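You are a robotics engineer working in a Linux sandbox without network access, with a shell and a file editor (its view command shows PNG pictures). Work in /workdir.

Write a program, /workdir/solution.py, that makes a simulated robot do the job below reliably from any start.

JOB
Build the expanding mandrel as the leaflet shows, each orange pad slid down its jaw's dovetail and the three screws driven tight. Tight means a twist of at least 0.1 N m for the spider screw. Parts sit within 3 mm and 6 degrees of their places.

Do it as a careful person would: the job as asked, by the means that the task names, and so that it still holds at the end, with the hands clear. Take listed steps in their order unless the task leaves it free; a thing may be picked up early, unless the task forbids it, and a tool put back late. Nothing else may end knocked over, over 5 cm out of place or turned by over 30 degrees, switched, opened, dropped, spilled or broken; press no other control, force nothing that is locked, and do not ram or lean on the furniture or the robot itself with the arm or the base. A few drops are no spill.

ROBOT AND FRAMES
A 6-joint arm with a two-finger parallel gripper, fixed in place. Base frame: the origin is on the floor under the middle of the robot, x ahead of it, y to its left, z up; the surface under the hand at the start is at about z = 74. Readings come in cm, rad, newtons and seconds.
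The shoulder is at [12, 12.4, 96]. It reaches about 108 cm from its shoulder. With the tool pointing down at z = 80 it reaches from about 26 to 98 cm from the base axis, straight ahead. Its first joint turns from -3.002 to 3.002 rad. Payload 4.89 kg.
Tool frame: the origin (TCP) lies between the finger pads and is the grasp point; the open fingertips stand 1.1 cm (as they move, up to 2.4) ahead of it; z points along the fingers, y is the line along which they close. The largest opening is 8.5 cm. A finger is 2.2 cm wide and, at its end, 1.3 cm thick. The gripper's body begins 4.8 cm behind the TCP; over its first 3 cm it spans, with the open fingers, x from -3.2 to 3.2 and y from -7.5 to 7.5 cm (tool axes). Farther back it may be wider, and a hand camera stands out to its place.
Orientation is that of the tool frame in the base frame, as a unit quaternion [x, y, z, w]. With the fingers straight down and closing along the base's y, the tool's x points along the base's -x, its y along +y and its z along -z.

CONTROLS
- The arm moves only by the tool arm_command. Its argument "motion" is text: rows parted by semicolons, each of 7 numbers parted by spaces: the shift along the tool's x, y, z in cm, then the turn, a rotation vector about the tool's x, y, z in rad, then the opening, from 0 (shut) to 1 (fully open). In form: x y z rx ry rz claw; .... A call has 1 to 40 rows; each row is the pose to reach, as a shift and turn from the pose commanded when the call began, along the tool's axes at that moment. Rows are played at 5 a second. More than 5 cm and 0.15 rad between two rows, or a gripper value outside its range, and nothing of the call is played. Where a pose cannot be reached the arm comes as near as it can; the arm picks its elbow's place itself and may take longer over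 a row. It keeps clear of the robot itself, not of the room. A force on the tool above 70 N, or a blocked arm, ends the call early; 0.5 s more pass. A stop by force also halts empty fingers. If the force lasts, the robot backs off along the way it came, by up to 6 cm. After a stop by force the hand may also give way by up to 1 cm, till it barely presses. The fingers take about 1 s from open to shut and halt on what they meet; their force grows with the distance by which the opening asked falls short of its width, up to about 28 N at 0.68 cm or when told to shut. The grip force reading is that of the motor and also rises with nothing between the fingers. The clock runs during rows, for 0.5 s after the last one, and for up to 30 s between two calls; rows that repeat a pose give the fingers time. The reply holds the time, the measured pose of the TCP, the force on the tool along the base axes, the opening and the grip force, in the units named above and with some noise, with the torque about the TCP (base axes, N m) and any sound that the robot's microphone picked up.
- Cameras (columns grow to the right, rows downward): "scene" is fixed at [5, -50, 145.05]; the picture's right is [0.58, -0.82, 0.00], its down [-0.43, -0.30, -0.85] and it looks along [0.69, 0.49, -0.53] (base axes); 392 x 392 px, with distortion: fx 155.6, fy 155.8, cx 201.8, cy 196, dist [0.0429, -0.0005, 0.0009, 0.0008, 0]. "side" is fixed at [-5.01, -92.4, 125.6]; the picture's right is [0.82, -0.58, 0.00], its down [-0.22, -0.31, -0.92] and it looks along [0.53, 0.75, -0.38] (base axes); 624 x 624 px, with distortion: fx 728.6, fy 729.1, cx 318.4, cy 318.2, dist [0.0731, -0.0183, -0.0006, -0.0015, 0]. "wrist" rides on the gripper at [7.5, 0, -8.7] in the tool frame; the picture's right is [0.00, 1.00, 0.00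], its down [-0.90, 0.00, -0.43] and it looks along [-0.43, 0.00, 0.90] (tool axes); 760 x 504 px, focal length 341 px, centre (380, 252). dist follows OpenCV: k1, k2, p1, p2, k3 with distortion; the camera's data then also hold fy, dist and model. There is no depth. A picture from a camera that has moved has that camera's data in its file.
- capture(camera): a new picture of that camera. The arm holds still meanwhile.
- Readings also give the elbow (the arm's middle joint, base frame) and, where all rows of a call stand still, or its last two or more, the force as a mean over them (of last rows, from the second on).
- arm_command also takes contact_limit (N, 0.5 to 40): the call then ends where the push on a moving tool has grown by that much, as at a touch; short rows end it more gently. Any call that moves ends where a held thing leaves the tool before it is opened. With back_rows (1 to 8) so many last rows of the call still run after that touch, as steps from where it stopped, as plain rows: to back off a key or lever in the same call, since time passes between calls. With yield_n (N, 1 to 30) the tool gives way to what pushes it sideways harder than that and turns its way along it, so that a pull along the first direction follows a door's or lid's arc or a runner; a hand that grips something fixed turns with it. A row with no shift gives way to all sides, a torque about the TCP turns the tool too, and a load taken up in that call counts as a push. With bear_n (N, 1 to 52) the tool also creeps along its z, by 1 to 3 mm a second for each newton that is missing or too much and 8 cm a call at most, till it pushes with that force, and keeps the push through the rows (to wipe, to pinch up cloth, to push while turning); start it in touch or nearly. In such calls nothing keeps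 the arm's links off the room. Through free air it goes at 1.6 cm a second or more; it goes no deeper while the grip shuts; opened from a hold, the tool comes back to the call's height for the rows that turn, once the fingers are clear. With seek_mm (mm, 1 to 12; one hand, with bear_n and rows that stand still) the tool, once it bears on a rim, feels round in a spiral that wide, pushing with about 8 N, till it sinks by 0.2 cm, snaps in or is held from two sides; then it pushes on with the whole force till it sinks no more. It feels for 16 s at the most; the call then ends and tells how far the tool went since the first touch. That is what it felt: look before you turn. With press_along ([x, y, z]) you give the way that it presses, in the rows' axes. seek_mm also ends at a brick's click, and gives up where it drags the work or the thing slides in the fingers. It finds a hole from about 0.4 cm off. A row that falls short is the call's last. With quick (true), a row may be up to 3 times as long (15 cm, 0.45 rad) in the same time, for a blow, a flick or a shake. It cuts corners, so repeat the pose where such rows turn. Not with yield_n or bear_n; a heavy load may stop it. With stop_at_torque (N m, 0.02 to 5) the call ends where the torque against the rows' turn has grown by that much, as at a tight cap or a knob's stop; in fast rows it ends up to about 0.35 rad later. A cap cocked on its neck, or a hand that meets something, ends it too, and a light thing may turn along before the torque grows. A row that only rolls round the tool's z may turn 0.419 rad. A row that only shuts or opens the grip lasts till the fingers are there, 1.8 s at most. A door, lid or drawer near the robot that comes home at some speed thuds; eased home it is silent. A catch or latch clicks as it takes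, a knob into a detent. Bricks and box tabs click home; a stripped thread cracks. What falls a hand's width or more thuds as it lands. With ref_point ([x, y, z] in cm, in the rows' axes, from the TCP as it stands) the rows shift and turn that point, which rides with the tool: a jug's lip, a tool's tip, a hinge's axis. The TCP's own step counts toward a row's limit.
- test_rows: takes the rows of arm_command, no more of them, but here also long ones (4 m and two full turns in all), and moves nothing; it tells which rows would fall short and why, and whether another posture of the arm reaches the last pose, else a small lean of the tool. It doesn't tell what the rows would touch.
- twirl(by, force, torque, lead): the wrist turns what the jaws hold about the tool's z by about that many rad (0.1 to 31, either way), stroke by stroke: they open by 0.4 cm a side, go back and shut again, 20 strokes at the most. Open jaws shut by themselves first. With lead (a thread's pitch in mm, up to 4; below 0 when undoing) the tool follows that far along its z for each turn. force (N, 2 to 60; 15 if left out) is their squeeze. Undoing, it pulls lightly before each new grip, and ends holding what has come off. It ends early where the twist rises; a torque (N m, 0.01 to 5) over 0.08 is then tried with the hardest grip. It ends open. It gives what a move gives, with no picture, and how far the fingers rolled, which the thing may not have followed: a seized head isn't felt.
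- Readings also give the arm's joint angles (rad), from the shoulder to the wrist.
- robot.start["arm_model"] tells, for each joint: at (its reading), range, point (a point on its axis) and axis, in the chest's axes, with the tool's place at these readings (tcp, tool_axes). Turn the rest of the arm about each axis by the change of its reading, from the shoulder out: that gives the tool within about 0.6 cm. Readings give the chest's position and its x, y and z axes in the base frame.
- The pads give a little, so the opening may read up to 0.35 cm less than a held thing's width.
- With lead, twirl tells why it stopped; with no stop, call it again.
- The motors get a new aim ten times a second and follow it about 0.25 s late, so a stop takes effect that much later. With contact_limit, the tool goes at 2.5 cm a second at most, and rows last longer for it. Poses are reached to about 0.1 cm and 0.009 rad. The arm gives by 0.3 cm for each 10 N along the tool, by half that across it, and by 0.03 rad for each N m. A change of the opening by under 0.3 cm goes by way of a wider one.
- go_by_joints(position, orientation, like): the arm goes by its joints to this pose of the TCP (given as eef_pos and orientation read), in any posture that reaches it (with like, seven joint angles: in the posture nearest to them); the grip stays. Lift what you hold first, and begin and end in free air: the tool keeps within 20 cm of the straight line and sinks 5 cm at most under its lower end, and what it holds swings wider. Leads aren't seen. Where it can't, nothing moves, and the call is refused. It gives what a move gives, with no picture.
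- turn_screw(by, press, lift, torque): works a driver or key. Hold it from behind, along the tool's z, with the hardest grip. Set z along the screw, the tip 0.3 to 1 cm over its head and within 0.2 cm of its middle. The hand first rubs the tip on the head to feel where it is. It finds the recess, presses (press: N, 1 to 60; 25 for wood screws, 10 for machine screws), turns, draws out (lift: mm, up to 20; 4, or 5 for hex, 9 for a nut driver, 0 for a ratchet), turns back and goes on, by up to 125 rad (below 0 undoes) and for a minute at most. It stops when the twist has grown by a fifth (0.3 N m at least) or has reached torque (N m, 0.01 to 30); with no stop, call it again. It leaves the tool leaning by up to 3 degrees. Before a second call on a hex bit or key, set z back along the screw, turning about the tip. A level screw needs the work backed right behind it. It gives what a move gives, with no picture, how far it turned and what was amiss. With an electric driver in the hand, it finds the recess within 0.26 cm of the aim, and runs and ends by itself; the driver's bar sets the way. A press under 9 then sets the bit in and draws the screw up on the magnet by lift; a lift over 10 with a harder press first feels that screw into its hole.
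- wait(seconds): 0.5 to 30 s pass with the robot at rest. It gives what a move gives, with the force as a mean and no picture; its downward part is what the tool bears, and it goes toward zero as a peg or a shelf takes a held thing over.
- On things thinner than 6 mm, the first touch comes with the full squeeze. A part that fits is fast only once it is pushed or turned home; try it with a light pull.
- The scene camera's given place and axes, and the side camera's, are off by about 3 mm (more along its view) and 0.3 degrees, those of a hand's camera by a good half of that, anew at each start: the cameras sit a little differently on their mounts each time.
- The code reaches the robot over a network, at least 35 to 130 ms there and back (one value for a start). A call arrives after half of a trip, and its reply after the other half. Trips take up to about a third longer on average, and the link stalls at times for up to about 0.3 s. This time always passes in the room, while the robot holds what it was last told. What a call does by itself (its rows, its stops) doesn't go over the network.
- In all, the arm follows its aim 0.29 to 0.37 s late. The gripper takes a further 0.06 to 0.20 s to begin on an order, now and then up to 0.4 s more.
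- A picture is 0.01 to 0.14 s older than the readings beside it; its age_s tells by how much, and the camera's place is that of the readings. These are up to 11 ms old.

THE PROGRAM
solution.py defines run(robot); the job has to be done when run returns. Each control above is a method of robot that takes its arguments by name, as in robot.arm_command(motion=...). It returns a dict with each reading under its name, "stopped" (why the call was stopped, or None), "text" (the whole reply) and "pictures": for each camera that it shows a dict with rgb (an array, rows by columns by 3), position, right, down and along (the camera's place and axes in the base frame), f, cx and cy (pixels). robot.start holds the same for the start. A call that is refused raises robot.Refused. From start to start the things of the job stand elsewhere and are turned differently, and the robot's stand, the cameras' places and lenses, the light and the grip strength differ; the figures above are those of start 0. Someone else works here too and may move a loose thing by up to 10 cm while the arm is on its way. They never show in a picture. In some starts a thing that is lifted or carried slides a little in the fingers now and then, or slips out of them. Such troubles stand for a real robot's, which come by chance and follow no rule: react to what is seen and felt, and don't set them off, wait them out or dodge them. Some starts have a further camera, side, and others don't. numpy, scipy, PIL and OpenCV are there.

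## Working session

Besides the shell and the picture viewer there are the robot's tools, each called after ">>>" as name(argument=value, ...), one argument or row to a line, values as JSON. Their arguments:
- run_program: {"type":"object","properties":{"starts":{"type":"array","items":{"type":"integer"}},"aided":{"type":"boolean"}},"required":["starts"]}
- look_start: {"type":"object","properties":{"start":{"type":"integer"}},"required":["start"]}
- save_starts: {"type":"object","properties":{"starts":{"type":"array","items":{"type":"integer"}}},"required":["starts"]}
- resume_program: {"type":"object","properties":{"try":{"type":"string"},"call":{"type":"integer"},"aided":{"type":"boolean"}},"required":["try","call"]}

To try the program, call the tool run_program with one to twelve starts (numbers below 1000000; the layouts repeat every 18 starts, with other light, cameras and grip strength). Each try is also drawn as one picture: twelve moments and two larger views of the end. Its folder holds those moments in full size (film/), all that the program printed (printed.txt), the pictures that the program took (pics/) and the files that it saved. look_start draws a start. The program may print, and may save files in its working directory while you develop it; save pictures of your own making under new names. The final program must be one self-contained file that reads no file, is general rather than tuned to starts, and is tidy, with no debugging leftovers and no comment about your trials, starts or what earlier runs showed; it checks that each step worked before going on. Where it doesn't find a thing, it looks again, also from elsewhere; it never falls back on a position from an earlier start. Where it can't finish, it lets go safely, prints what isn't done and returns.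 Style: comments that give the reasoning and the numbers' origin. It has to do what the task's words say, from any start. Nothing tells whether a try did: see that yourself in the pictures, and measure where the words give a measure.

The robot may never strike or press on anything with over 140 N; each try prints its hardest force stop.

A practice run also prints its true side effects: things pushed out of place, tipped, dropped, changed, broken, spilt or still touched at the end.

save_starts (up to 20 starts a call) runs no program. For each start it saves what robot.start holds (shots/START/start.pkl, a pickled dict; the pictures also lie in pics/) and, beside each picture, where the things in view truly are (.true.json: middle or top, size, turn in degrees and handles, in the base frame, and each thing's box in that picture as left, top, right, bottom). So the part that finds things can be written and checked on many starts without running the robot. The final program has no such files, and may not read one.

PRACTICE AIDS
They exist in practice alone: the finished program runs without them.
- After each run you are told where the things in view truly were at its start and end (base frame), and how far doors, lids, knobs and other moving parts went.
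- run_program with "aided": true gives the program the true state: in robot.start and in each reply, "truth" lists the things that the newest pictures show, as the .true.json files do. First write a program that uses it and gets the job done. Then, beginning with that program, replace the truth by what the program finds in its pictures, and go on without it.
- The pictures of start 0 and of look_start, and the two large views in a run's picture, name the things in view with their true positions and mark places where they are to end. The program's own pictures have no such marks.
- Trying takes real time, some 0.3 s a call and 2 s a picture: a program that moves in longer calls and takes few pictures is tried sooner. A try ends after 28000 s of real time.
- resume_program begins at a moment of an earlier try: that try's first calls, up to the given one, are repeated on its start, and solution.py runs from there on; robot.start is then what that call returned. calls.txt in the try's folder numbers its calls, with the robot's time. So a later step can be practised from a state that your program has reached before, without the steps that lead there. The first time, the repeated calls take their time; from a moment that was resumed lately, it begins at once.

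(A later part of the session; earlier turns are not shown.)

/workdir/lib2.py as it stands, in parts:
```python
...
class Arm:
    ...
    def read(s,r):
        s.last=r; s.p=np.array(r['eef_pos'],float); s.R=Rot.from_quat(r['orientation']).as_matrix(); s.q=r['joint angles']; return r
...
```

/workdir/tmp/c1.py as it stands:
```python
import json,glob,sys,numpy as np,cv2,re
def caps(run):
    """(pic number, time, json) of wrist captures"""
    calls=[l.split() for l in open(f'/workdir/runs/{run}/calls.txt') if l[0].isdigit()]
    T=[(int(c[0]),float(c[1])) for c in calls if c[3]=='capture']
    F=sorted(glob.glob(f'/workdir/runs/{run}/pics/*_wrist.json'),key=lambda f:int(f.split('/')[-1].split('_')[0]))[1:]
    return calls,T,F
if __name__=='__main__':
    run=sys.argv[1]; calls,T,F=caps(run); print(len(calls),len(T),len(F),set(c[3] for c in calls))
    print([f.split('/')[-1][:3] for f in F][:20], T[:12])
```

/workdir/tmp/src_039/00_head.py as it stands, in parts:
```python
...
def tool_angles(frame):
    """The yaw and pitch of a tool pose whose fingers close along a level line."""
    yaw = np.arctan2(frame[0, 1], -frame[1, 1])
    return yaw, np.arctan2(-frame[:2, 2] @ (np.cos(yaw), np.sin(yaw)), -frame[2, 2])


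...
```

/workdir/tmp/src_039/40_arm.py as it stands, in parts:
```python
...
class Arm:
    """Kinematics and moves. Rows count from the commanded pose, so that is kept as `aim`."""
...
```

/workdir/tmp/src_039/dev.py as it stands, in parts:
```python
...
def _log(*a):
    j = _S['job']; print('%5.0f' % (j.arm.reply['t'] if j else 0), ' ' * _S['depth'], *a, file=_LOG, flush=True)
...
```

```bash
cd /workdir && ls src; cat src/dev.py; cat build.sh; grep -n "class Arm" -A260 src/*arm*.py | cut -d- -f2- | cut -c1-120 | head -300
```

```text
00_head.py
10_shapes.py
20_vision.py
25_fallen.py
30_world.py
40_arm.py
50_plan.py
60_job.py
dev.py


# ======================= DEV HOOKS (not in the final program) =======================
import pickle as _pk, time as _tm, traceback as _tb
np.set_printoptions(suppress=True, precision=2, linewidth=200)
_LOG = open('log.txt', 'w'); _S = {'n': 0, 'depth': 0, 'job': None, 'truth': None}
def _log(*a):
    j = _S['job']; print('%5.0f' % (j.arm.reply['t'] if j else 0), ' ' * _S['depth'], *a, file=_LOG, flush=True)
def _yaw(p): return np.degrees(np.arctan2(p[1, 0], p[0, 0]))
def _fmt(x):
    if isinstance(x, Thing): return '<%s %s y%.1f r%d s%.0f>' % (x.kind, x.pose[:3, 3], _yaw(x.pose), x.rest, x.sight)
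    if isinstance(x, Plan): return 'Plan(%s cost%.1f open%.1f pitch%.1f)' % (x.thing.kind, x.grasp.cost, x.grasp.opening, tool_angles(x.grasp.tool)[1])
    if isinstance(x, np.ndarray) and x.shape == (4, 4): return '%s' % x[:3, 3]
    if isinstance(x, View): return 'pic%d' % x.n
    if isinstance(x, (bool, np.bool_, str, float, int, type(None))): return '%.2f' % x if isinstance(x, float) else str(x)
    return '.'
def _wrap(cls, name, before=True):
    f = getattr(cls, name)
    def g(self, *a, **k):
        if before: _log('>', name, *map(_fmt, a))
        _S['depth'] += 1
        try: r = f(self, *a, **k)
        finally: _S['depth'] -= 1
        _log('<', name, *([] if before else map(_fmt, a)), '=', _fmt(r)); return r
    setattr(cls, name, g)
for _n in ('try_part', 'search_bench', 'plan_detour', 'set_down', 'recover', 'drive', 'stand_driver', 'check_block', 'clear_base', 'find_on_base', 'rake', 'align_spider'): _wrap(Job, _n)
for _n in ('examine', 'take', 'is_in_place', 'insert', 'confirm', 'press_home', 'find_recess', 'accept'): _wrap(Job, _n, False)
def _state(w): return {'fixed': [(k, t.pose.copy()) for k, t in w.fixed.items()], 'fitted': [(t.kind, t.pose.copy()) for t in w.fitted],
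                       'loose': [(t.kind, t.pose.copy(), t.rest, t.sight) for t in w.loose], 'bare': np.packbits(w.bare)}
def _picture(self):
    r = self.robot.capture(camera='wrist'); p = r['pictures']['wrist']; _S['n'] += 1; _S['truth'] = r.get('truth')
    if self.tint is None: self.tint = find_bench(p)[0]; _log('tint', self.tint)
    _pk.dump({'picture': dict(p, rgb=cv2.imencode('.png', p['rgb'])[1]), 'truth': r.get('truth'), 'gap': self.arm.gap, 'tool': self.arm.tool, 'error': self.mount_error, 'tint': self.tint, 'world': _state(self.world),
              'held': self.held and (self.held.held.kind, self.held.held.pose)}, open('p%03d.pkl' % _S['n'], 'wb'))
    v = View(p, self.tint, self.free_pixels(self.arm.gap), self.mount_error); v.n = _S['n']; _log('pic', v.n, self.arm.tool[:3, 3], np.array(tool_angles(self.arm.tool))); return v
Job.picture = _picture
_play = Arm.play
_LIMIT = 2400
def _p(self, poses, **o):
    if self.reply['t'] - self.robot.start['t'] > _LIMIT: raise RuntimeError('dev time limit')
    r = _play(self, poses, **o); rep = self.reply
    extra = [l for l in rep['text'].split('\n') if 'reach' in l or 'sound' in l or 'heard' in l]
    if not r or extra: _log('stop', self.tool[:3, 3], 'goal', poses[-1][:3, 3], rep['contact_force'], 'gap', self.gap, (rep['stopped'] or '')[:(22 if "row's line" in (rep['stopped'] or '') else 150)], extra or '')
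    return r
Arm.play = _p
_drive = Arm.drive
def _d(self, *a):
    r = _drive(self, *a); _log('drove', self.tool[:3, 3], self.reply['contact_force'], self.reply['ft_torque'], self.reply['stopped'], [l for l in self.reply['text'].split('\n') if 'sound' in l or 'heard' in l]); return r
Arm.drive = _d
_see = World.see
def _s(self, view):
    old = {id(t): _fmt(t) for t in self.loose}; t0 = _tm.process_time(); _see(self, view); new = {id(t): _fmt(t) for t in self.loose}
    _log('see %.1fs' % (_tm.process_time() - t0), *['+' + s for k, s in new.items() if k not in old], *['-' + s for k, s in old.items() if k not in new])
World.see = _s
_fit = fit
def fit(view, thing, *a, **k):
    import sys
    p = thing.pose; r = _fit(view, thing, *a, **k); who = sys._getframe(1).f_code.co_name
    if who not in ('search', '<listcomp>', 'refine'): _log('fit', who, _fmt(thing), 'moved', thing.pose[:3, 3] - p[:3, 3], '%.1fdeg' % np.degrees(angle_between(p, thing.pose)), 'sup %.2f' % r)
    return r
_pm = plan_move
def plan_move(arm, things, thing, *a):
    t0 = _tm.process_time(); r = _pm(arm, things, thing, *a); _log('plan', _fmt(thing), _fmt(r), '%.1fs' % (_tm.process_time() - t0)); return r
_ff = Job.find_fixtures
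def _f(self):
    _ff(self); _log('fixtures', self.mount_error * (1, 1, 1, 1e3, 1e3, 1e3), *map(_fmt, self.world.fixed.values()))
Job.find_fixtures = _f
_route = Room.route
def _r(self, *a):
    t0 = _tm.process_time(); r = _route(self, *a); dt = _tm.process_time() - t0
    if r is None or dt > 1.5: _log('route', a[0][:3, 3], a[1][:3, 3], r and len(r), '%.1fs' % dt)
    return r
Room.route = _r
_init = Job.__init__
def _i(self, robot): _init(self, robot); _S['job'] = self
Job.__init__ = _i
_run = run
def run(robot):
    try: _run(robot)
    except Exception: _log(_tb.format_exc()); print(_tb.format_exc()[-600:])
    j = _S['job']; _log('end cpu %.0f' % _tm.process_time(), j.mount_error * (1, 1, 1, 1e3, 1e3, 1e3), *map(_fmt, j.world.things())); _LOG.close()
_ms = World.settle
def _m(self, views, t):
    t0 = _tm.process_time(); t.sight = 0; r = _ms(self, views, t); _log('settle', t.sight > 0, _fmt(t), 'tilt %.0f' % np.degrees(np.arccos(min(1, t.pose[2, 2]))), t.middle, '%.0fs' % (_tm.process_time() - t0),
        [(x['centre'], x['tilt'], x['yaw']) for x in _S['truth'] or [] if np.linalg.norm(np.array(x['centre']) - t.middle) < 3]); return r
World.settle = _m
#!/bin/sh
cd /workdir; cat src/[0-8]*.py > solution.py; [ "$1" = dev ] && cat src/dev.py >> solution.py; python3 -c "import ast;ast.parse(open('solution.py').read())"; wc -l solution.py
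14:class Arm:
    """Kinematics and moves. Rows count from the commanded pose, so that is kept as `aim`."""

    def __init__(self, robot):
        self.robot, model = robot, robot.start['arm_model']
        self.shoulder = np.add(robot.start['chest position'], model['point'][0])
        self.limits = np.delete(model['range'], 2, axis=0) + (0.06, -0.06)  # entry 2 is no joint
        self._read(robot.start)
        self.aim, self.opening = self.tool, FULLY_OPEN

    def _read(self, reply):
        self.reply, self.gap = reply, reply['finger_gap']
        self.tool = pose(reply['eef_pos'], Rotation.from_quat(reply['orientation']).as_matrix())

    def posture(self, tool):
        """The six joint angles for a pose and points along the links; None if out of reach."""
        x, z = tool[:3, 0], tool[:3, 2]
        wrist = tool[:3, 3] - TOOL_LENGTH * z - self.shoulder
        swing = np.arctan2(wrist[1], wrist[0]) - np.arcsin(min(1, SIDESTEP / np.hypot(*wrist[:2])))
        out, side = turn(swing * UP).T[:2]
        link = unit(np.cross(z, side))
        end = wrist - WRIST_LINK * link - SIDESTEP * side
        span = np.linalg.norm(end)
        nearest = min(wrist @ out, (wrist + TOOL_LENGTH * z) @ out)
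        if span < 17 or nearest < 24 or abs(swing) > 2.3:  # the arm would meet itself
            return None
        if span > UPPER_ARM + FOREARM - 0.3 or abs(z @ side) > 0.97:  # elbow or wrist are straight
            return None
        bend = np.arccos((span ** 2 - UPPER_ARM ** 2 - FOREARM ** 2) / (2 * UPPER_ARM * FOREARM))
        lean = np.arctan2(end @ out, end[2]) - np.arcsin(FOREARM * np.sin(bend) / span)
        angles = np.array([swing, lean, bend, lean + bend + np.arctan2(link[2], link @ out),
                           np.arccos(z @ side), np.arctan2(np.cross(x, link) @ z, -link @ x)])
        if ((angles < self.limits[:, 0]) | (angles > self.limits[:, 1])).any():
            return None
        elbow = UPPER_ARM * (np.sin(lean) * out + np.cos(lean) * UP)
        heel = end + 4 * unit(end - elbow)  # the forearm's housing reaches past its last joint
        joints = self.shoulder + [elbow, heel, end + SIDESTEP * side, wrist, wrist + 6 * z]
        share = np.linspace(0, 1, 8)[:, None, None]
        return angles, (joints[:-1] + share * np.diff(joints, axis=0)).reshape(-1, 3)

    def stance(self, tool):
        """Bearing and radius about the first joint, height, yaw and pitch of a pose."""
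        x, y = tool[:2, 3] - self.shoulder[:2]
        return np.array([np.arctan2(y, x), np.hypot(x, y), tool[2, 3], *tool_angles(tool)])

    def tool_at(self, bearing, radius, height, yaw, pitch):
        x, y = self.shoulder[:2] + radius * np.array([np.cos(bearing), np.sin(bearing)])
        return pose((x, y, height), tool_axes(yaw, pitch))

    def roll(self, tool):
        """The last joint's angle for a pose that points down."""
        bearing, radius, _, yaw, _ = self.stance(tool)
        return wrap(bearing + np.pi - yaw - np.arcsin(SIDESTEP / radius))

    def sweep(self, start, goal, step):
        """Poses from one to the other, the way round that the last joint's range allows."""
        a, b = self.stance(start), self.stance(goal)
        change = b - a
        needed = change[0] - self.roll(goal) + self.roll(start)
        change[3] = needed + wrap(change[3] - needed)
        length = np.linalg.norm(change[:3] * (max(a[1], b[1]), 1, 1))
        count = int(max(length / step, np.hypot(*change[3:]) * 31 / step)) + 1  # 4.3 cm: 0.14 rad
        return [self.tool_at(*(a + change * k / count)) for k in range(1, count)] + [goal]

    def _rows(self, poses):
        steps = [inverse(self.aim) @ frame for frame in poses]
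        return '; '.join(' '.join(f'{value:.6f}' for value in (
            *step[:3, 3], *turn_vector(step[:3, :3]), self.opening / FULLY_OPEN)) for step in steps)

    def play(self, poses, **options):
        """One call through these poses. True if it ran to its end."""
        start = self.aim
        self._read(self.robot.arm_command(motion=self._rows(poses), **options))
        stopped = self.reply['stopped'] or ''
        if "row's line" in stopped:  # at a touch, the aim stays on the line that it was following
            way = unit(poses[-1][:3, 3] - start[:3, 3])
            self.aim = shifted(start, way * (way @ (self.tool[:3, 3] - start[:3, 3])))
        elif stopped or 'out of reach' in self.reply['text']:
            self.aim = self.tool
            if 'blocked' in stopped:
                raise Stopped(stopped)
        else:
            self.aim = poses[-1]
            return True
        return False

    def travel(self, corners):
        """Through free air, with a rest of 0.4 s at each corner, or the arm's lag would cut it."""
        poses = [frame for start, corner in zip([self.aim] + corners, corners)
                 for frame in self.sweep(start, corner, 4.3) + [corner] * 2][:-1]
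        while poses:
            # A call has up to 40 rows, and its turns must stay short of half a turn.
            count = next((k for k, frame in enumerate(poses[:40])
                          if angle_between(self.aim, frame) > 2.8), 40)
            if not self.play(poses[:count]):
                raise Stopped(self.reply['stopped'] or 'out of reach')
            del poses[:count]

    def slide(self, goal, step, force=None):
        """A short straight move, ended by a push of `force`. True if it got there."""
        while True:
            way = goal[:3, 3] - self.aim[:3, 3]
            count = int(np.linalg.norm(way) / step) + 1
            poses = [shifted(goal, way * (k / count - 1)) for k in range(1, min(count, 39) + 1)]
            if not self.play(poses + poses[-1:], **({'contact_limit': force} if force else {})):
                return False
            if count <= 39:
                return True

    def rise(self, height):
        return self.slide(shifted(self.aim, max(height, 0) * UP), 0.8)

    def come_down(self, goal, tolerance=0.05, point=(0, 0, 0)):
        """Straight down onto a pose from above it. False if something is touched on the way.

        Friction leaves the arm up to 0.3 cm off after a long move but under 0.1 cm after a short
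        one, so the error of a point that rides with the tool is steered out in short steps.
        """
        def is_true():
            return np.linalg.norm((apply(self.tool, point) - apply(goal, point))[:2]) < tolerance

        top = self.aim[2, 3] - goal[2, 3]
        heights = [h for h in (top - 0.4, top - 0.8) if h > 0.7] + [0.4] * int(top > 0.5)
        for index, height in enumerate(heights + [0, 0.2, 0, 0.2, 0]):
            if index and height and is_true():
                continue
            if index:
                error = turn_vector(self.tool[:3, :3] @ self.aim[:3, :3].T)
                axes = turn(0.5 * error) @ self.aim[:3, :3]
                spot = 0.3 * apply(self.aim, point) + 0.7 * apply(self.tool, point)
                self.aim = pose(spot - axes @ point, axes)
            drop = self.aim[2, 3] - goal[2, 3] - height
            if not self.slide(shifted(goal, height * UP), 0.35 if drop > 1 else 0.15, TOUCH):
                return False
            if height == 0 and is_true():
                break
        return True

    def grip(self, opening):
        """Set the fingers, and return the gap at which they come to rest."""
        self.opening = float(np.clip(opening, 0, FULLY_OPEN))
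        self.play([self.aim] * 4)
        return self.gap

    def drive(self, tip, force, torque):
        """Push down along a vertical through `tip` for 7 s. True if the twist has ended it.

        The stop is armed against the rows' turn, so they creep clockwise by 1 mrad each.
        """
        down = -self.aim[2, :3]
        rows = '; '.join(' '.join(f'{value:.6f}' for value in (0, 0, 0, *(0.001 * k * down), 0))
                         for k in range(1, 37))
        self._read(self.robot.arm_command(
            motion=rows, bear_n=force, stop_at_torque=torque, press_along=down.tolist(),
            ref_point=apply(inverse(self.tool), tip).tolist()))
        self.aim = self.tool
        return bool(self.reply['stopped'])
```

```bash
cd /workdir/tmp && cat > z1.py <<'E'
from c1 import *
calls,T,F=caps('039_start1028')
def crop(k,box,s=3):
    im=cv2.imread(F[k][:-4]+'png'); x0,y0,x1,y1=box
    c=cv2.resize(im[y0:y1,x0:x1],None,fx=s,fy=s,interpolation=cv2.INTER_CUBIC)
    return cv2.putText(c,str(k),(5,25),0,.9,(0,255,255),2)
r1=np.hstack([crop(k,(530,0,760,110)) for k in (82,83)])
r2=np.hstack([crop(k,(530,0,760,110)) for k in (91,92)])
a=crop(81,(330,70,650,350),2); b=crop(75,(220,20,540,300),2)
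r3=np.hstack([a,b]); r3=np.pad(r3,((0,0),(0,r1.shape[1]-r3.shape[1]),(0,0)))
cv2.imwrite('a.png',np.vstack([r1,r2,r3]))
E
python3 z1.py
```

```text
(no output)
```

View /workdir/tmp/a.png

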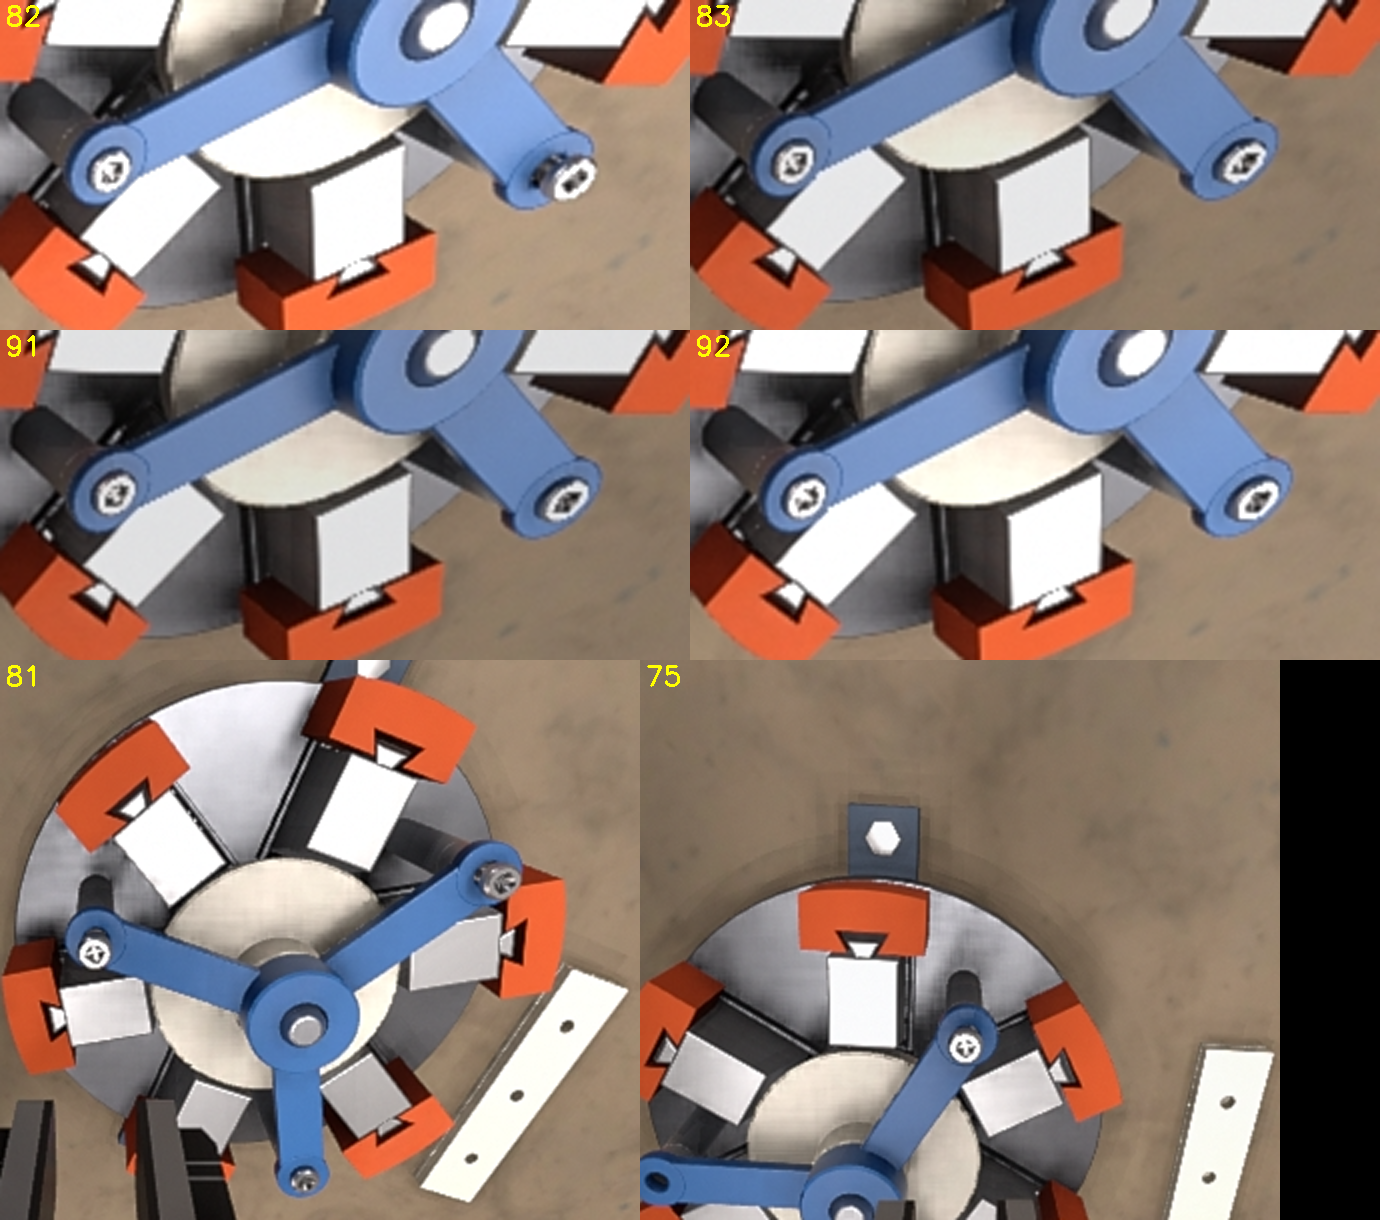

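```bash
cd /workdir && python3 - <<'E'
s=open('src/dev.py').read()
s=s.replace("""    return r
Arm.play = _p""","""    j = _S['job']
    if not r and j and j.held and j.held.held.kind == 'driver':
        tip = self.tool @ j.held.held.pose
        _log('  tip', tip[:3, 3], 'axis', 100 * tip[:2, 2], 'yaw', np.array(tool_angles(self.tool)), 'rows', len(poses), [(x['name'][:12], x['centre'], x.get('tilt')) for x in rep.get('truth') or [] if 'driver' in x['name'] or 'screw' in x['name']])
    return r
Arm.play = _p""")
open('src/dev.py','w').write(s)
E
ls shots | head -3; cat shots/$(ls shots | head -1)/pics/*wrist.true.json | head -c 900; echo; ./build.sh dev
```

```text
0
1
10
{"time_s": 0.0, "things": [{"name": "mandrel jaw", "centre": [62.1, -6.8, 76.1], "size": [5.2, 2.4, 4.2], "yaw": 103.0, "tilt": 0, "foot_top_z": [74.0, 78.2], "box": [336, 289, 378, 330]}, {"name": "orange rubber pad", "centre": [40.0, 8.4, 75.7], "size": [2.0, 4.2, 3.4], "yaw": 31.0, "tilt": 0, "foot_top_z": [74.0, 77.4], "box": [474, 103, 530, 145]}, {"name": "mandrel jaw", "centre": [40.7, -27.0, 76.1], "size": [5.2, 2.4, 4.2], "yaw": 172.0, "tilt": 0, "foot_top_z": [74.0, 78.2], "box": [118, 100, 174, 155]}, {"name": "orange rubber pad", "centre": [55.1, -2.5, 75.7], "size": [2.0, 4.2, 3.4], "yaw": 75.0, "tilt": 0, "foot_top_z": [74.0, 77.4], "box": [378, 236, 402, 282]}, {"name": "mandrel jaw", "centre": [50.9, -51.8, 76.1], "size": [5.2, 2.4, 4.2], "yaw": -58.0, "tilt": 0, "foot_top_z": [74.0, 78.2]}, {"name": "orange rubber pad", "centre": [39.7, 26.3, 75.7], "size": [2.0, 4.2, 3.
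2445 solution.py
```

>>> run_program(
  starts=[1028,1031,1038,1039,1040,1041,1042,1043],
  aided=true,
)

```text
start 1028: the program ran to its end; ended at 1340 s after 638 calls; force stops 0; side effects: none; picture: runs/040_start1028/film.png
truly, at the start (base frame, cm): mandrel jaw middle [62.5, 21.8, 76.1], turned 105.0 degrees; orange rubber pad middle [33.5, 54.4, 75.7], turned -152.0 degrees; mandrel jaw middle [89.1, 20.4, 76.1], turned 167.0 degrees; orange rubber pad middle [40.3, 45.1, 75.7], turned -142.0 degrees; mandrel jaw middle [80.1, 21.2, 76.1], turned 153.0 degrees; orange rubber pad middle [51.6, 51.0, 75.7], turned -18.0 degrees; mandrel jaw middle [80.7, 27.9, 76.1], turned 37.0 degrees; orange rubber pad middle [56.4, 62.7, 75.7], turned -98.0 degrees; mandrel jaw middle [82.3, 14.1, 76.1], turned -75.0 degrees; orange rubber pad middle [53.7, 28.8, 75.7], turned -88.0 degrees; mandrel jaw middle [103.2, 14.9, 76.1], turned -144.0 degrees; orange rubber pad middle [46.6, 55.4, 75.7], turned 170.0 degrees; green return spring middle [69.2, 49.9, 74.9], turned -40.0 degrees; white spreader cone middle [60.9, 47.4, 76.0], turned -179.0 degrees; blue retaining spider middle [56.5, 79.1, 74.9], turned -164.0 degrees; spider screw middle [70.2, 67.3, 74.9], turned -165.0 degrees
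truly, at the end (base frame, cm): mandrel jaw middle [59.2, 32.1, 78.7], turned -165.0 degrees; orange rubber pad middle [63.1, 25.2, 79.1], turned -105.0 degrees; mandrel jaw middle [60.9, 38.1, 78.7], turned 135.0 degrees; orange rubber pad middle [56.7, 31.4, 79.1], turned -165.0 degrees; mandrel jaw middle [63.8, 27.5, 78.7], turned -105.0 degrees; orange rubber pad middle [71.7, 27.3, 79.1], turned -45.0 degrees; mandrel jaw middle [71.5, 35.3, 78.7], turned 15.0 degrees; orange rubber pad middle [67.6, 42.2, 79.1], turned 75.0 degrees; mandrel jaw middle [69.9, 29.1, 78.7], turned -45.0 degrees; orange rubber pad middle [73.9, 36.0, 79.1], turned 15.0 degrees; mandrel jaw middle [67.0, 39.8, 78.7], turned 75.0 degrees; orange rubber pad middle [59.2, 39.9, 79.1], turned 135.0 degrees; green return spring middle [65.4, 33.6, 77.5], turned -45.0 degrees; white spreader cone middle [65.4, 33.7, 80.4], turned 167.0 degrees; blue retaining spider middle [64.9, 35.4, 83.4], turned -165.0 degrees; spider screw middle [60.5, 28.7, 82.6], turned 104.0 degrees
The mandrel is built, its screws tight.

start 1031: the program ran to its end; ended at 1327 s after 600 calls; force stops 0; side effects: none; picture: runs/040_start1031/film.png
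truly, at the start (base frame, cm): mandrel jaw middle [93.7, 18.6, 76.1], turned 109.0 degrees; orange rubber pad middle [31.8, 47.6, 75.7], turned -177.0 degrees; mandrel jaw middle [74.1, 31.7, 76.1], turned -157.0 degrees; orange rubber pad middle [45.6, 42.1, 75.7], turned 28.0 degrees; mandrel jaw middle [64.2, 13.5, 76.1], turned -43.0 degrees; orange rubber pad middle [25.7, 63.5, 75.7], turned -74.0 degrees; mandrel jaw middle [94.3, 6.9, 76.1], turned -158.0 degrees; orange rubber pad middle [60.2, 20.9, 75.7], turned 23.0 degrees; mandrel jaw middle [80.3, -2.3, 76.1], turned 108.0 degrees; orange rubber pad middle [46.7, 35.1, 75.7], turned -78.0 degrees; mandrel jaw middle [83.8, 14.7, 76.1], turned -26.0 degrees; orange rubber pad middle [55.2, 69.1, 75.7], turned -41.0 degrees; green return spring middle [70.8, 16.6, 74.9], turned -142.0 degrees; white spreader cone middle [56.3, 55.3, 76.0], turned -23.0 degrees; blue retaining spider middle [41.4, 75.2, 74.9], turned 95.0 degrees; spider screw middle [36.3, 51.7, 74.9], turned -60.0 degrees
truly, at the end (base frame, cm): mandrel jaw middle [55.9, 38.3, 78.7], turned 135.0 degrees; orange rubber pad middle [62.8, 42.3, 79.1], turned 75.0 degrees; mandrel jaw middle [65.0, 29.1, 78.7], turned -45.0 degrees; orange rubber pad middle [54.2, 40.0, 79.1], turned 135.0 degrees; mandrel jaw middle [58.8, 27.5, 78.7], turned -105.0 degrees; orange rubber pad middle [58.3, 25.1, 79.1], turned -105.0 degrees; mandrel jaw middle [66.7, 35.4, 78.7], turned 15.0 degrees; orange rubber pad middle [69.1, 36.0, 79.1], turned 15.0 degrees; mandrel jaw middle [62.1, 39.9, 78.7], turned 75.0 degrees; orange rubber pad middle [51.8, 31.3, 79.1], turned -165.0 degrees; mandrel jaw middle [54.2, 32.0, 78.7], turned -165.0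 degrees; orange rubber pad middle [66.8, 27.3, 79.1], turned -45.0 degrees; green return spring middle [60.3, 33.6, 77.5], turned -122.0 degrees; white spreader cone middle [60.4, 33.7, 80.4], turned -35.0 degrees; blue retaining spider middle [62.2, 33.3, 83.4], turned 75.0 degrees; spider screw middle [67.2, 31.9, 82.6], turned -165.0 degrees
The mandrel is built, its screws tight.

start 1038: the program ran to its end; ended at 1246 s after 591 calls; force stops 0; side effects: none; picture: runs/040_start1038/film.png
truly, at the start (base frame, cm): mandrel jaw middle [37.9, 20.7, 76.1], turned 87.0 degrees; orange rubber pad middle [42.2, 45.9, 75.7], turned 25.0 degrees; mandrel jaw middle [90.6, -14.4, 76.1], turned 12.0 degrees; orange rubber pad middle [41.2, 38.5, 75.7], turned -3.0 degrees; mandrel jaw middle [72.2, -14.6, 76.1], turned 162.0 degrees; orange rubber pad middle [33.1, 26.3, 75.7], turned 5.0 degrees; mandrel jaw middle [79.0, -8.9, 76.1], turned 80.0 degrees; orange rubber pad middle [70.4, 8.9, 75.7], turned -82.0 degrees; mandrel jaw middle [72.2, -3.0, 76.1], turned 125.0 degrees; orange rubber pad middle [30.5, 34.5, 75.7], turned -164.0 degrees; mandrel jaw middle [61.5, -3.0, 76.1], turned 59.0 degrees; orange rubber pad middle [59.4, 49.0, 75.7], turned -148.0 degrees; green return spring middle [59.4, 27.5, 74.9], turned 97.0 degrees; white spreader cone middle [54.9, 34.9, 76.0], turned 180.0 degrees; blue retaining spider middle [28.1, 51.4, 74.9], turned -125.0 degrees; spider screw middle [74.7, 2.6, 74.9], turned 70.0 degrees
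truly, at the end (base frame, cm): mandrel jaw middle [50.9, 18.2, 78.7], turned 134.0 degrees; orange rubber pad middle [64.1, 15.9, 79.1], turned 15.0 degrees; mandrel jaw middle [49.2, 12.0, 78.7], turned -165.0 degrees; orange rubber pad middle [46.9, 11.3, 79.1], turned -165.0 degrees; mandrel jaw middle [53.8, 7.4, 78.7], turned -105.0 degrees; orange rubber pad middle [49.2, 20.0, 79.1], turned 135.0 degrees; mandrel jaw middle [60.0, 9.2, 78.7], turned -45.0 degrees; orange rubber pad middle [61.7, 7.4, 79.1], turned -45.0 degrees; mandrel jaw middle [61.6, 15.3, 78.7], turned 15.0 degrees; orange rubber pad middle [57.8, 22.3, 79.1], turned 75.0 degrees; mandrel jaw middle [57.1, 20.0, 78.7], turned 75.0 degrees; orange rubber pad middle [53.2, 5.0, 79.1], turned -105.0 degrees; green return spring middle [55.5, 13.8, 77.5], turned 71.0 degrees; white spreader cone middle [55.4, 13.7, 80.4], turned 165.0 degrees; blue retaining spider middle [55.0, 15.4, 83.4], turned -165.0 degrees; spider screw middle [53.6, 20.5, 82.6], turned 23.0 degrees
The mandrel is built, its screws tight.

start 1039: the program ran to its end; ended at 1199 s after 562 calls; force stops 0; side effects: none; picture: runs/040_start1039/film.png
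truly, at the start (base frame, cm): mandrel jaw middle [13.6, 54.4, 76.1], turned 12.0 degrees; orange rubber pad middle [2.1, 59.6, 75.7], turned -136.0 degrees; mandrel jaw middle [59.1, 68.3, 76.1], turned 42.0 degrees; orange rubber pad middle [-3.1, 63.4, 75.7], turned 142.0 degrees; mandrel jaw middle [50.5, 88.3, 76.1], turned 171.0 degrees; orange rubber pad middle [-13.8, 70.7, 75.7], turned -63.0 degrees; mandrel jaw middle [52.9, 70.7, 76.1], turned 93.0 degrees; orange rubber pad middle [-18.5, 64.7, 75.7], turned -42.0 degrees; mandrel jaw middle [35.6, 56.6, 76.1], turned -48.0 degrees; orange rubber pad middle [-11.0, 58.4, 75.7], turned 31.0 degrees; mandrel jaw middle [43.4, 67.3, 76.1], turned -16.0 degrees; orange rubber pad middle [7.0, 60.9, 75.7], turned -125.0 degrees; green return spring middle [31.6, 77.8, 74.9], turned 153.0 degrees; white spreader cone middle [-1.7, 78.6, 76.0], turned -97.0 degrees; blue retaining spider middle [-23.5, 83.2, 74.9], turned 1.0 degrees; spider screw middle [29.8, 71.1, 74.9], turned -120.0 degrees
truly, at the end (base frame, cm): mandrel jaw middle [22.0, 61.0, 78.7], turned -60.0 degrees; orange rubber pad middle [14.3, 74.4, 79.1], turned 120.0 degrees; mandrel jaw middle [12.5, 66.6, 78.7], turned 180.0 degrees; orange rubber pad middle [23.3, 74.4, 79.1], turned 60.0 degrees; mandrel jaw middle [15.6, 61.0, 78.7], turned -120.0 degrees; orange rubber pad middle [27.8, 66.6, 79.1], turned 0.0 degrees; mandrel jaw middle [15.6, 72.1, 78.7], turned 120.0 degrees; orange rubber pad middle [14.3, 58.8, 79.1], turned -120.0 degrees; mandrel jaw middle [25.3, 66.6, 78.7], turned 1.0 degrees; orange rubber pad middle [23.2, 58.9, 79.1], turned -59.0 degrees; mandrel jaw middle [22.1, 72.2, 78.7], turned 60.0 degrees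; orange rubber pad middle [10.1, 66.6, 79.1], turned 180.0 degrees; green return spring middle [18.8, 66.6, 77.5], turned 154.0 degrees; white spreader cone middle [18.9, 66.6, 80.4], turned -129.0 degrees; blue retaining spider middle [18.9, 64.8, 83.4], turned 0.0 degrees; spider screw middle [25.0, 70.1, 82.6], turned -174.0 degrees
The mandrel is built, its screws tight.

start 1040: the program ran to its end; ended at 2007 s after 861 calls; force stops 0; side effects: none; picture: runs/040_start1040/film.png
truly, at the start (base frame, cm): mandrel jaw middle [47.0, 72.2, 76.1], turned -115.0 degrees; orange rubber pad middle [11.1, 70.0, 75.7], turned 132.0 degrees; mandrel jaw middle [48.7, 94.0, 76.1], turned -98.0 degrees; orange rubber pad middle [2.4, 69.2, 75.7], turned -101.0 degrees; mandrel jaw middle [43.9, 77.8, 76.1], turned 17.0 degrees; orange rubber pad middle [-2.6, 63.9, 75.7], turned -66.0 degrees; mandrel jaw middle [18.4, 78.1, 76.1], turned -128.0 degrees; orange rubber pad middle [-11.4, 68.6, 75.7], turned -11.0 degrees; mandrel jaw middle [54.9, 68.2, 76.1], turned -71.0 degrees; orange rubber pad middle [15.2, 66.3, 75.7], turned 62.0 degrees; mandrel jaw middle [61.5, 59.9, 76.1], turned 168.0 degrees; orange rubber pad middle [-6.3, 73.3, 75.7], turned -91.0 degrees; green return spring middle [18.2, 57.1, 74.9], turned -52.0 degrees; white spreader cone middle [12.8, 85.6, 76.0], turned -19.0 degrees; blue retaining spider middle [-11.7, 93.0, 74.9], turned -29.0 degrees; spider screw middle [-4.3, 83.1, 74.9], turned -132.0 degrees
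truly, at the end (base frame, cm): mandrel jaw middle [32.7, 64.5, 78.7], turned -60.0 degrees; orange rubber pad middle [25.1, 77.8, 79.1], turned 120.0 degrees; mandrel jaw middle [32.7, 75.7, 78.7], turned 60.0 degrees; orange rubber pad middle [24.9, 62.4, 79.1], turned -121.0 degrees; mandrel jaw middle [36.0, 70.1, 78.7], turned 0.0 degrees; orange rubber pad middle [33.8, 62.3, 79.1], turned -60.0 degrees; mandrel jaw middle [23.0, 70.1, 78.7], turned 180.0 degrees; orange rubber pad middle [33.9, 77.9, 79.1], turned 60.0 degrees; mandrel jaw middle [26.2, 64.5, 78.7], turned -120.0 degrees; orange rubber pad middle [20.4, 70.1, 79.1], turned -180.0 degrees; mandrel jaw middle [26.3, 75.6, 78.7], turned 120.0 degrees; orange rubber pad middle [38.4, 70.2, 79.1], turned 0.0 degrees; green return spring middle [29.6, 70.2, 77.5], turned -58.0 degrees; white spreader cone middle [29.5, 70.1, 80.4], turned -48.0 degrees; blue retaining spider middle [28.0, 71.0, 83.4], turned -120.0 degrees; spider screw middle [23.4, 73.6, 82.6], turned 134.0 degrees
The mandrel is built, its screws tight.

start 1041: the program ran to its end; ended at 1394 s after 657 calls; force stops 14, the hardest at 108 N; side effects: none; picture: runs/040_start1041/film.png
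truly, at the start (base frame, cm): mandrel jaw middle [82.1, 14.7, 76.1], turned -175.0 degrees; orange rubber pad middle [56.2, 31.6, 75.7], turned -135.0 degrees; mandrel jaw middle [89.4, 11.1, 76.1], turned -101.0 degrees; orange rubber pad middle [46.6, 53.8, 75.7], turned -29.0 degrees; mandrel jaw middle [82.4, 9.0, 76.1], turned -36.0 degrees; orange rubber pad middle [35.9, 53.4, 75.7], turned -6.0 degrees; mandrel jaw middle [68.4, 15.7, 76.1], turned 136.0 degrees; orange rubber pad middle [75.1, 14.2, 75.7], turned 156.0 degrees; mandrel jaw middle [108.6, 12.0, 76.1], turned -126.0 degrees; orange rubber pad middle [48.5, 38.2, 75.7], turned -108.0 degrees; mandrel jaw middle [95.2, 7.5, 76.1], turned -86.0 degrees; orange rubber pad middle [49.6, 61.5, 75.7], turned -39.0 degrees; green return spring middle [84.2, 22.4, 74.9], turned -178.0 degrees; white spreader cone middle [64.5, 50.6, 76.0], turned -28.0 degrees; blue retaining spider middle [64.6, 70.2, 74.9], turned -158.0 degrees; spider screw middle [61.3, 23.0, 74.9], turned 155.0 degrees
truly, at the end (base frame, cm): mandrel jaw middle [68.7, 22.4, 78.7], turned -105.0 degrees; orange rubber pad middle [68.2, 20.1, 79.1], turned -105.0 degrees; mandrel jaw middle [65.9, 33.1, 78.7], turned 135.0 degrees; orange rubber pad middle [72.7, 37.2, 79.1], turned 75.0 degrees; mandrel jaw middle [75.0, 24.1, 78.7], turned -45.0 degrees; orange rubber pad middle [76.8, 22.3, 79.1], turned -45.0 degrees; mandrel jaw middle [64.2, 27.0, 78.7], turned -165.0 degrees; orange rubber pad middle [61.8, 26.3, 79.1], turned -165.0 degrees; mandrel jaw middle [72.1, 34.8, 78.7], turned 75.0 degrees; orange rubber pad middle [64.1, 34.8, 79.1], turned 135.0 degrees; mandrel jaw middle [76.6, 30.3, 78.7], turned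 15.0 degrees; orange rubber pad middle [78.9, 30.8, 79.1], turned 15.0 degrees; green return spring middle [70.4, 28.6, 77.5], turned -168.0 degrees; white spreader cone middle [70.5, 28.7, 80.4], turned -44.0 degrees; blue retaining spider middle [70.0, 30.4, 83.4], turned -164.0 degrees; spider screw middle [65.5, 23.7, 82.6], turned 69.0 degrees
Stopped: the screws would not all be driven, and the driver put back
Not done: the driver is not in its block

start 1042: the program ran to its end; ended at 1054 s after 494 calls; force stops 0; side effects: none; picture: runs/040_start1042/film.png
truly, at the start (base frame, cm): mandrel jaw middle [80.1, 12.6, 76.1], turned 30.0 degrees; orange rubber pad middle [68.9, 31.6, 75.7], turned 103.0 degrees; mandrel jaw middle [78.2, -2.4, 76.1], turned 111.0 degrees; orange rubber pad middle [56.2, 34.0, 75.7], turned 44.0 degrees; mandrel jaw middle [101.6, -1.6, 76.1], turned -107.0 degrees; orange rubber pad middle [39.2, 29.9, 75.7], turned -27.0 degrees; mandrel jaw middle [82.7, -15.0, 76.1], turned -123.0 degrees; orange rubber pad middle [62.3, 27.5, 75.7], turned 120.0 degrees; mandrel jaw middle [66.1, -0.9, 76.1], turned 96.0 degrees; orange rubber pad middle [55.4, 44.2, 75.7], turned 77.0 degrees; mandrel jaw middle [88.4, -1.1, 76.1], turned 79.0 degrees; orange rubber pad middle [52.9, 9.8, 75.7], turned -176.0 degrees; green return spring middle [47.8, 25.7, 74.9], turned -135.0 degrees; white spreader cone middle [67.9, 42.9, 76.0], turned -171.0 degrees; blue retaining spider middle [41.8, 48.2, 74.9], turned 180.0 degrees; spider screw middle [61.8, 2.7, 74.9], turned 34.0 degrees
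truly, at the end (base frame, cm): mandrel jaw middle [71.6, 15.4, 78.7], turned 15.0 degrees; orange rubber pad middle [67.7, 22.4, 79.1], turned 75.0 degrees; mandrel jaw middle [69.9, 9.2, 78.7], turned -45.0 degrees; orange rubber pad middle [74.0, 16.1, 79.1], turned 16.0 degrees; mandrel jaw middle [59.2, 12.1, 78.7], turned -165.0 degrees; orange rubber pad middle [63.0, 5.1, 79.1], turned -105.0 degrees; mandrel jaw middle [63.7, 7.5, 78.7], turned -105.0 degrees; orange rubber pad middle [59.2, 20.1, 79.1], turned 135.0 degrees; mandrel jaw middle [60.9, 18.3, 78.7], turned 135.0 degrees; orange rubber pad middle [71.6, 7.5, 79.1], turned -45.0 degrees; mandrel jaw middle [67.1, 20.0, 78.7], turned 75.0 degrees; orange rubber pad middle [56.7, 11.4, 79.1], turned -165.0 degrees; green return spring middle [65.3, 13.8, 77.5], turned -142.0 degrees; white spreader cone middle [65.5, 13.7, 80.4], turned 176.0 degrees; blue retaining spider middle [64.9, 15.4, 83.4], turned -165.0 degrees; spider screw middle [60.5, 8.7, 82.6], turned -35.0 degrees
The mandrel is built, its screws tight.

start 1043: the program ran to its end; ended at 1444 s after 592 calls; force stops 0; side effects: none; picture: runs/040_start1043/film.png
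truly, at the start (base frame, cm): mandrel jaw middle [88.0, 3.4, 76.1], turned -163.0 degrees; orange rubber pad middle [55.2, 24.3, 75.7], turned -152.0 degrees; mandrel jaw middle [72.2, -1.6, 76.1], turned -100.0 degrees; orange rubber pad middle [38.4, 33.6, 75.7], turned 175.0 degrees; mandrel jaw middle [91.1, -18.6, 76.1], turned -113.0 degrees; orange rubber pad middle [68.5, 27.2, 75.7], turned -117.0 degrees; mandrel jaw middle [65.3, 3.0, 76.1], turned -28.0 degrees; orange rubber pad middle [56.9, 31.2, 75.7], turned -71.0 degrees; mandrel jaw middle [81.5, -10.1, 76.1], turned -49.0 degrees; orange rubber pad middle [45.7, 26.9, 75.7], turned 115.0 degrees; mandrel jaw middle [86.8, 10.6, 76.1], turned -16.0 degrees; orange rubber pad middle [37.3, 41.1, 75.7], turned -136.0 degrees; green return spring middle [74.4, 25.3, 74.9], turned -104.0 degrees; white spreader cone middle [71.9, 37.3, 76.0], turned 82.0 degrees; blue retaining spider middle [54.8, 52.7, 74.9], turned -56.0 degrees; spider screw middle [90.2, -8.4, 74.9], turned -80.0 degrees
truly, at the end (base frame, cm): mandrel jaw middle [74.9, 9.2, 78.7], turned -45.0 degrees; orange rubber pad middle [61.7, 11.4, 79.1], turned -165.0 degrees; mandrel jaw middle [68.7, 7.4, 78.7], turned -105.0 degrees; orange rubber pad middle [76.6, 7.4, 79.1], turned -45.0 degrees; mandrel jaw middle [65.9, 18.2, 78.7], turned 135.0 degrees; orange rubber pad middle [72.7, 22.4, 79.1], turned 75.0 degrees; mandrel jaw middle [72.1, 19.9, 78.7], turned 75.0 degrees; orange rubber pad middle [64.0, 20.0, 79.1], turned 135.0 degrees; mandrel jaw middle [64.2, 12.0, 78.7], turned -165.0 degrees; orange rubber pad middle [79.1, 16.1, 79.1], turned 15.0 degrees; mandrel jaw middle [76.7, 15.4, 78.7], turned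 15.0 degrees; orange rubber pad middle [68.0, 5.0, 79.1], turned -105.0 degrees; green return spring middle [70.4, 13.8, 77.5], turned -116.0 degrees; white spreader cone middle [70.4, 13.6, 80.4], turned 68.0 degrees; blue retaining spider middle [69.2, 12.4, 83.4], turned -45.0 degrees; spider screw middle [77.2, 11.9, 82.6], turned -121.0 degrees
The mandrel is built, its screws tight.
```

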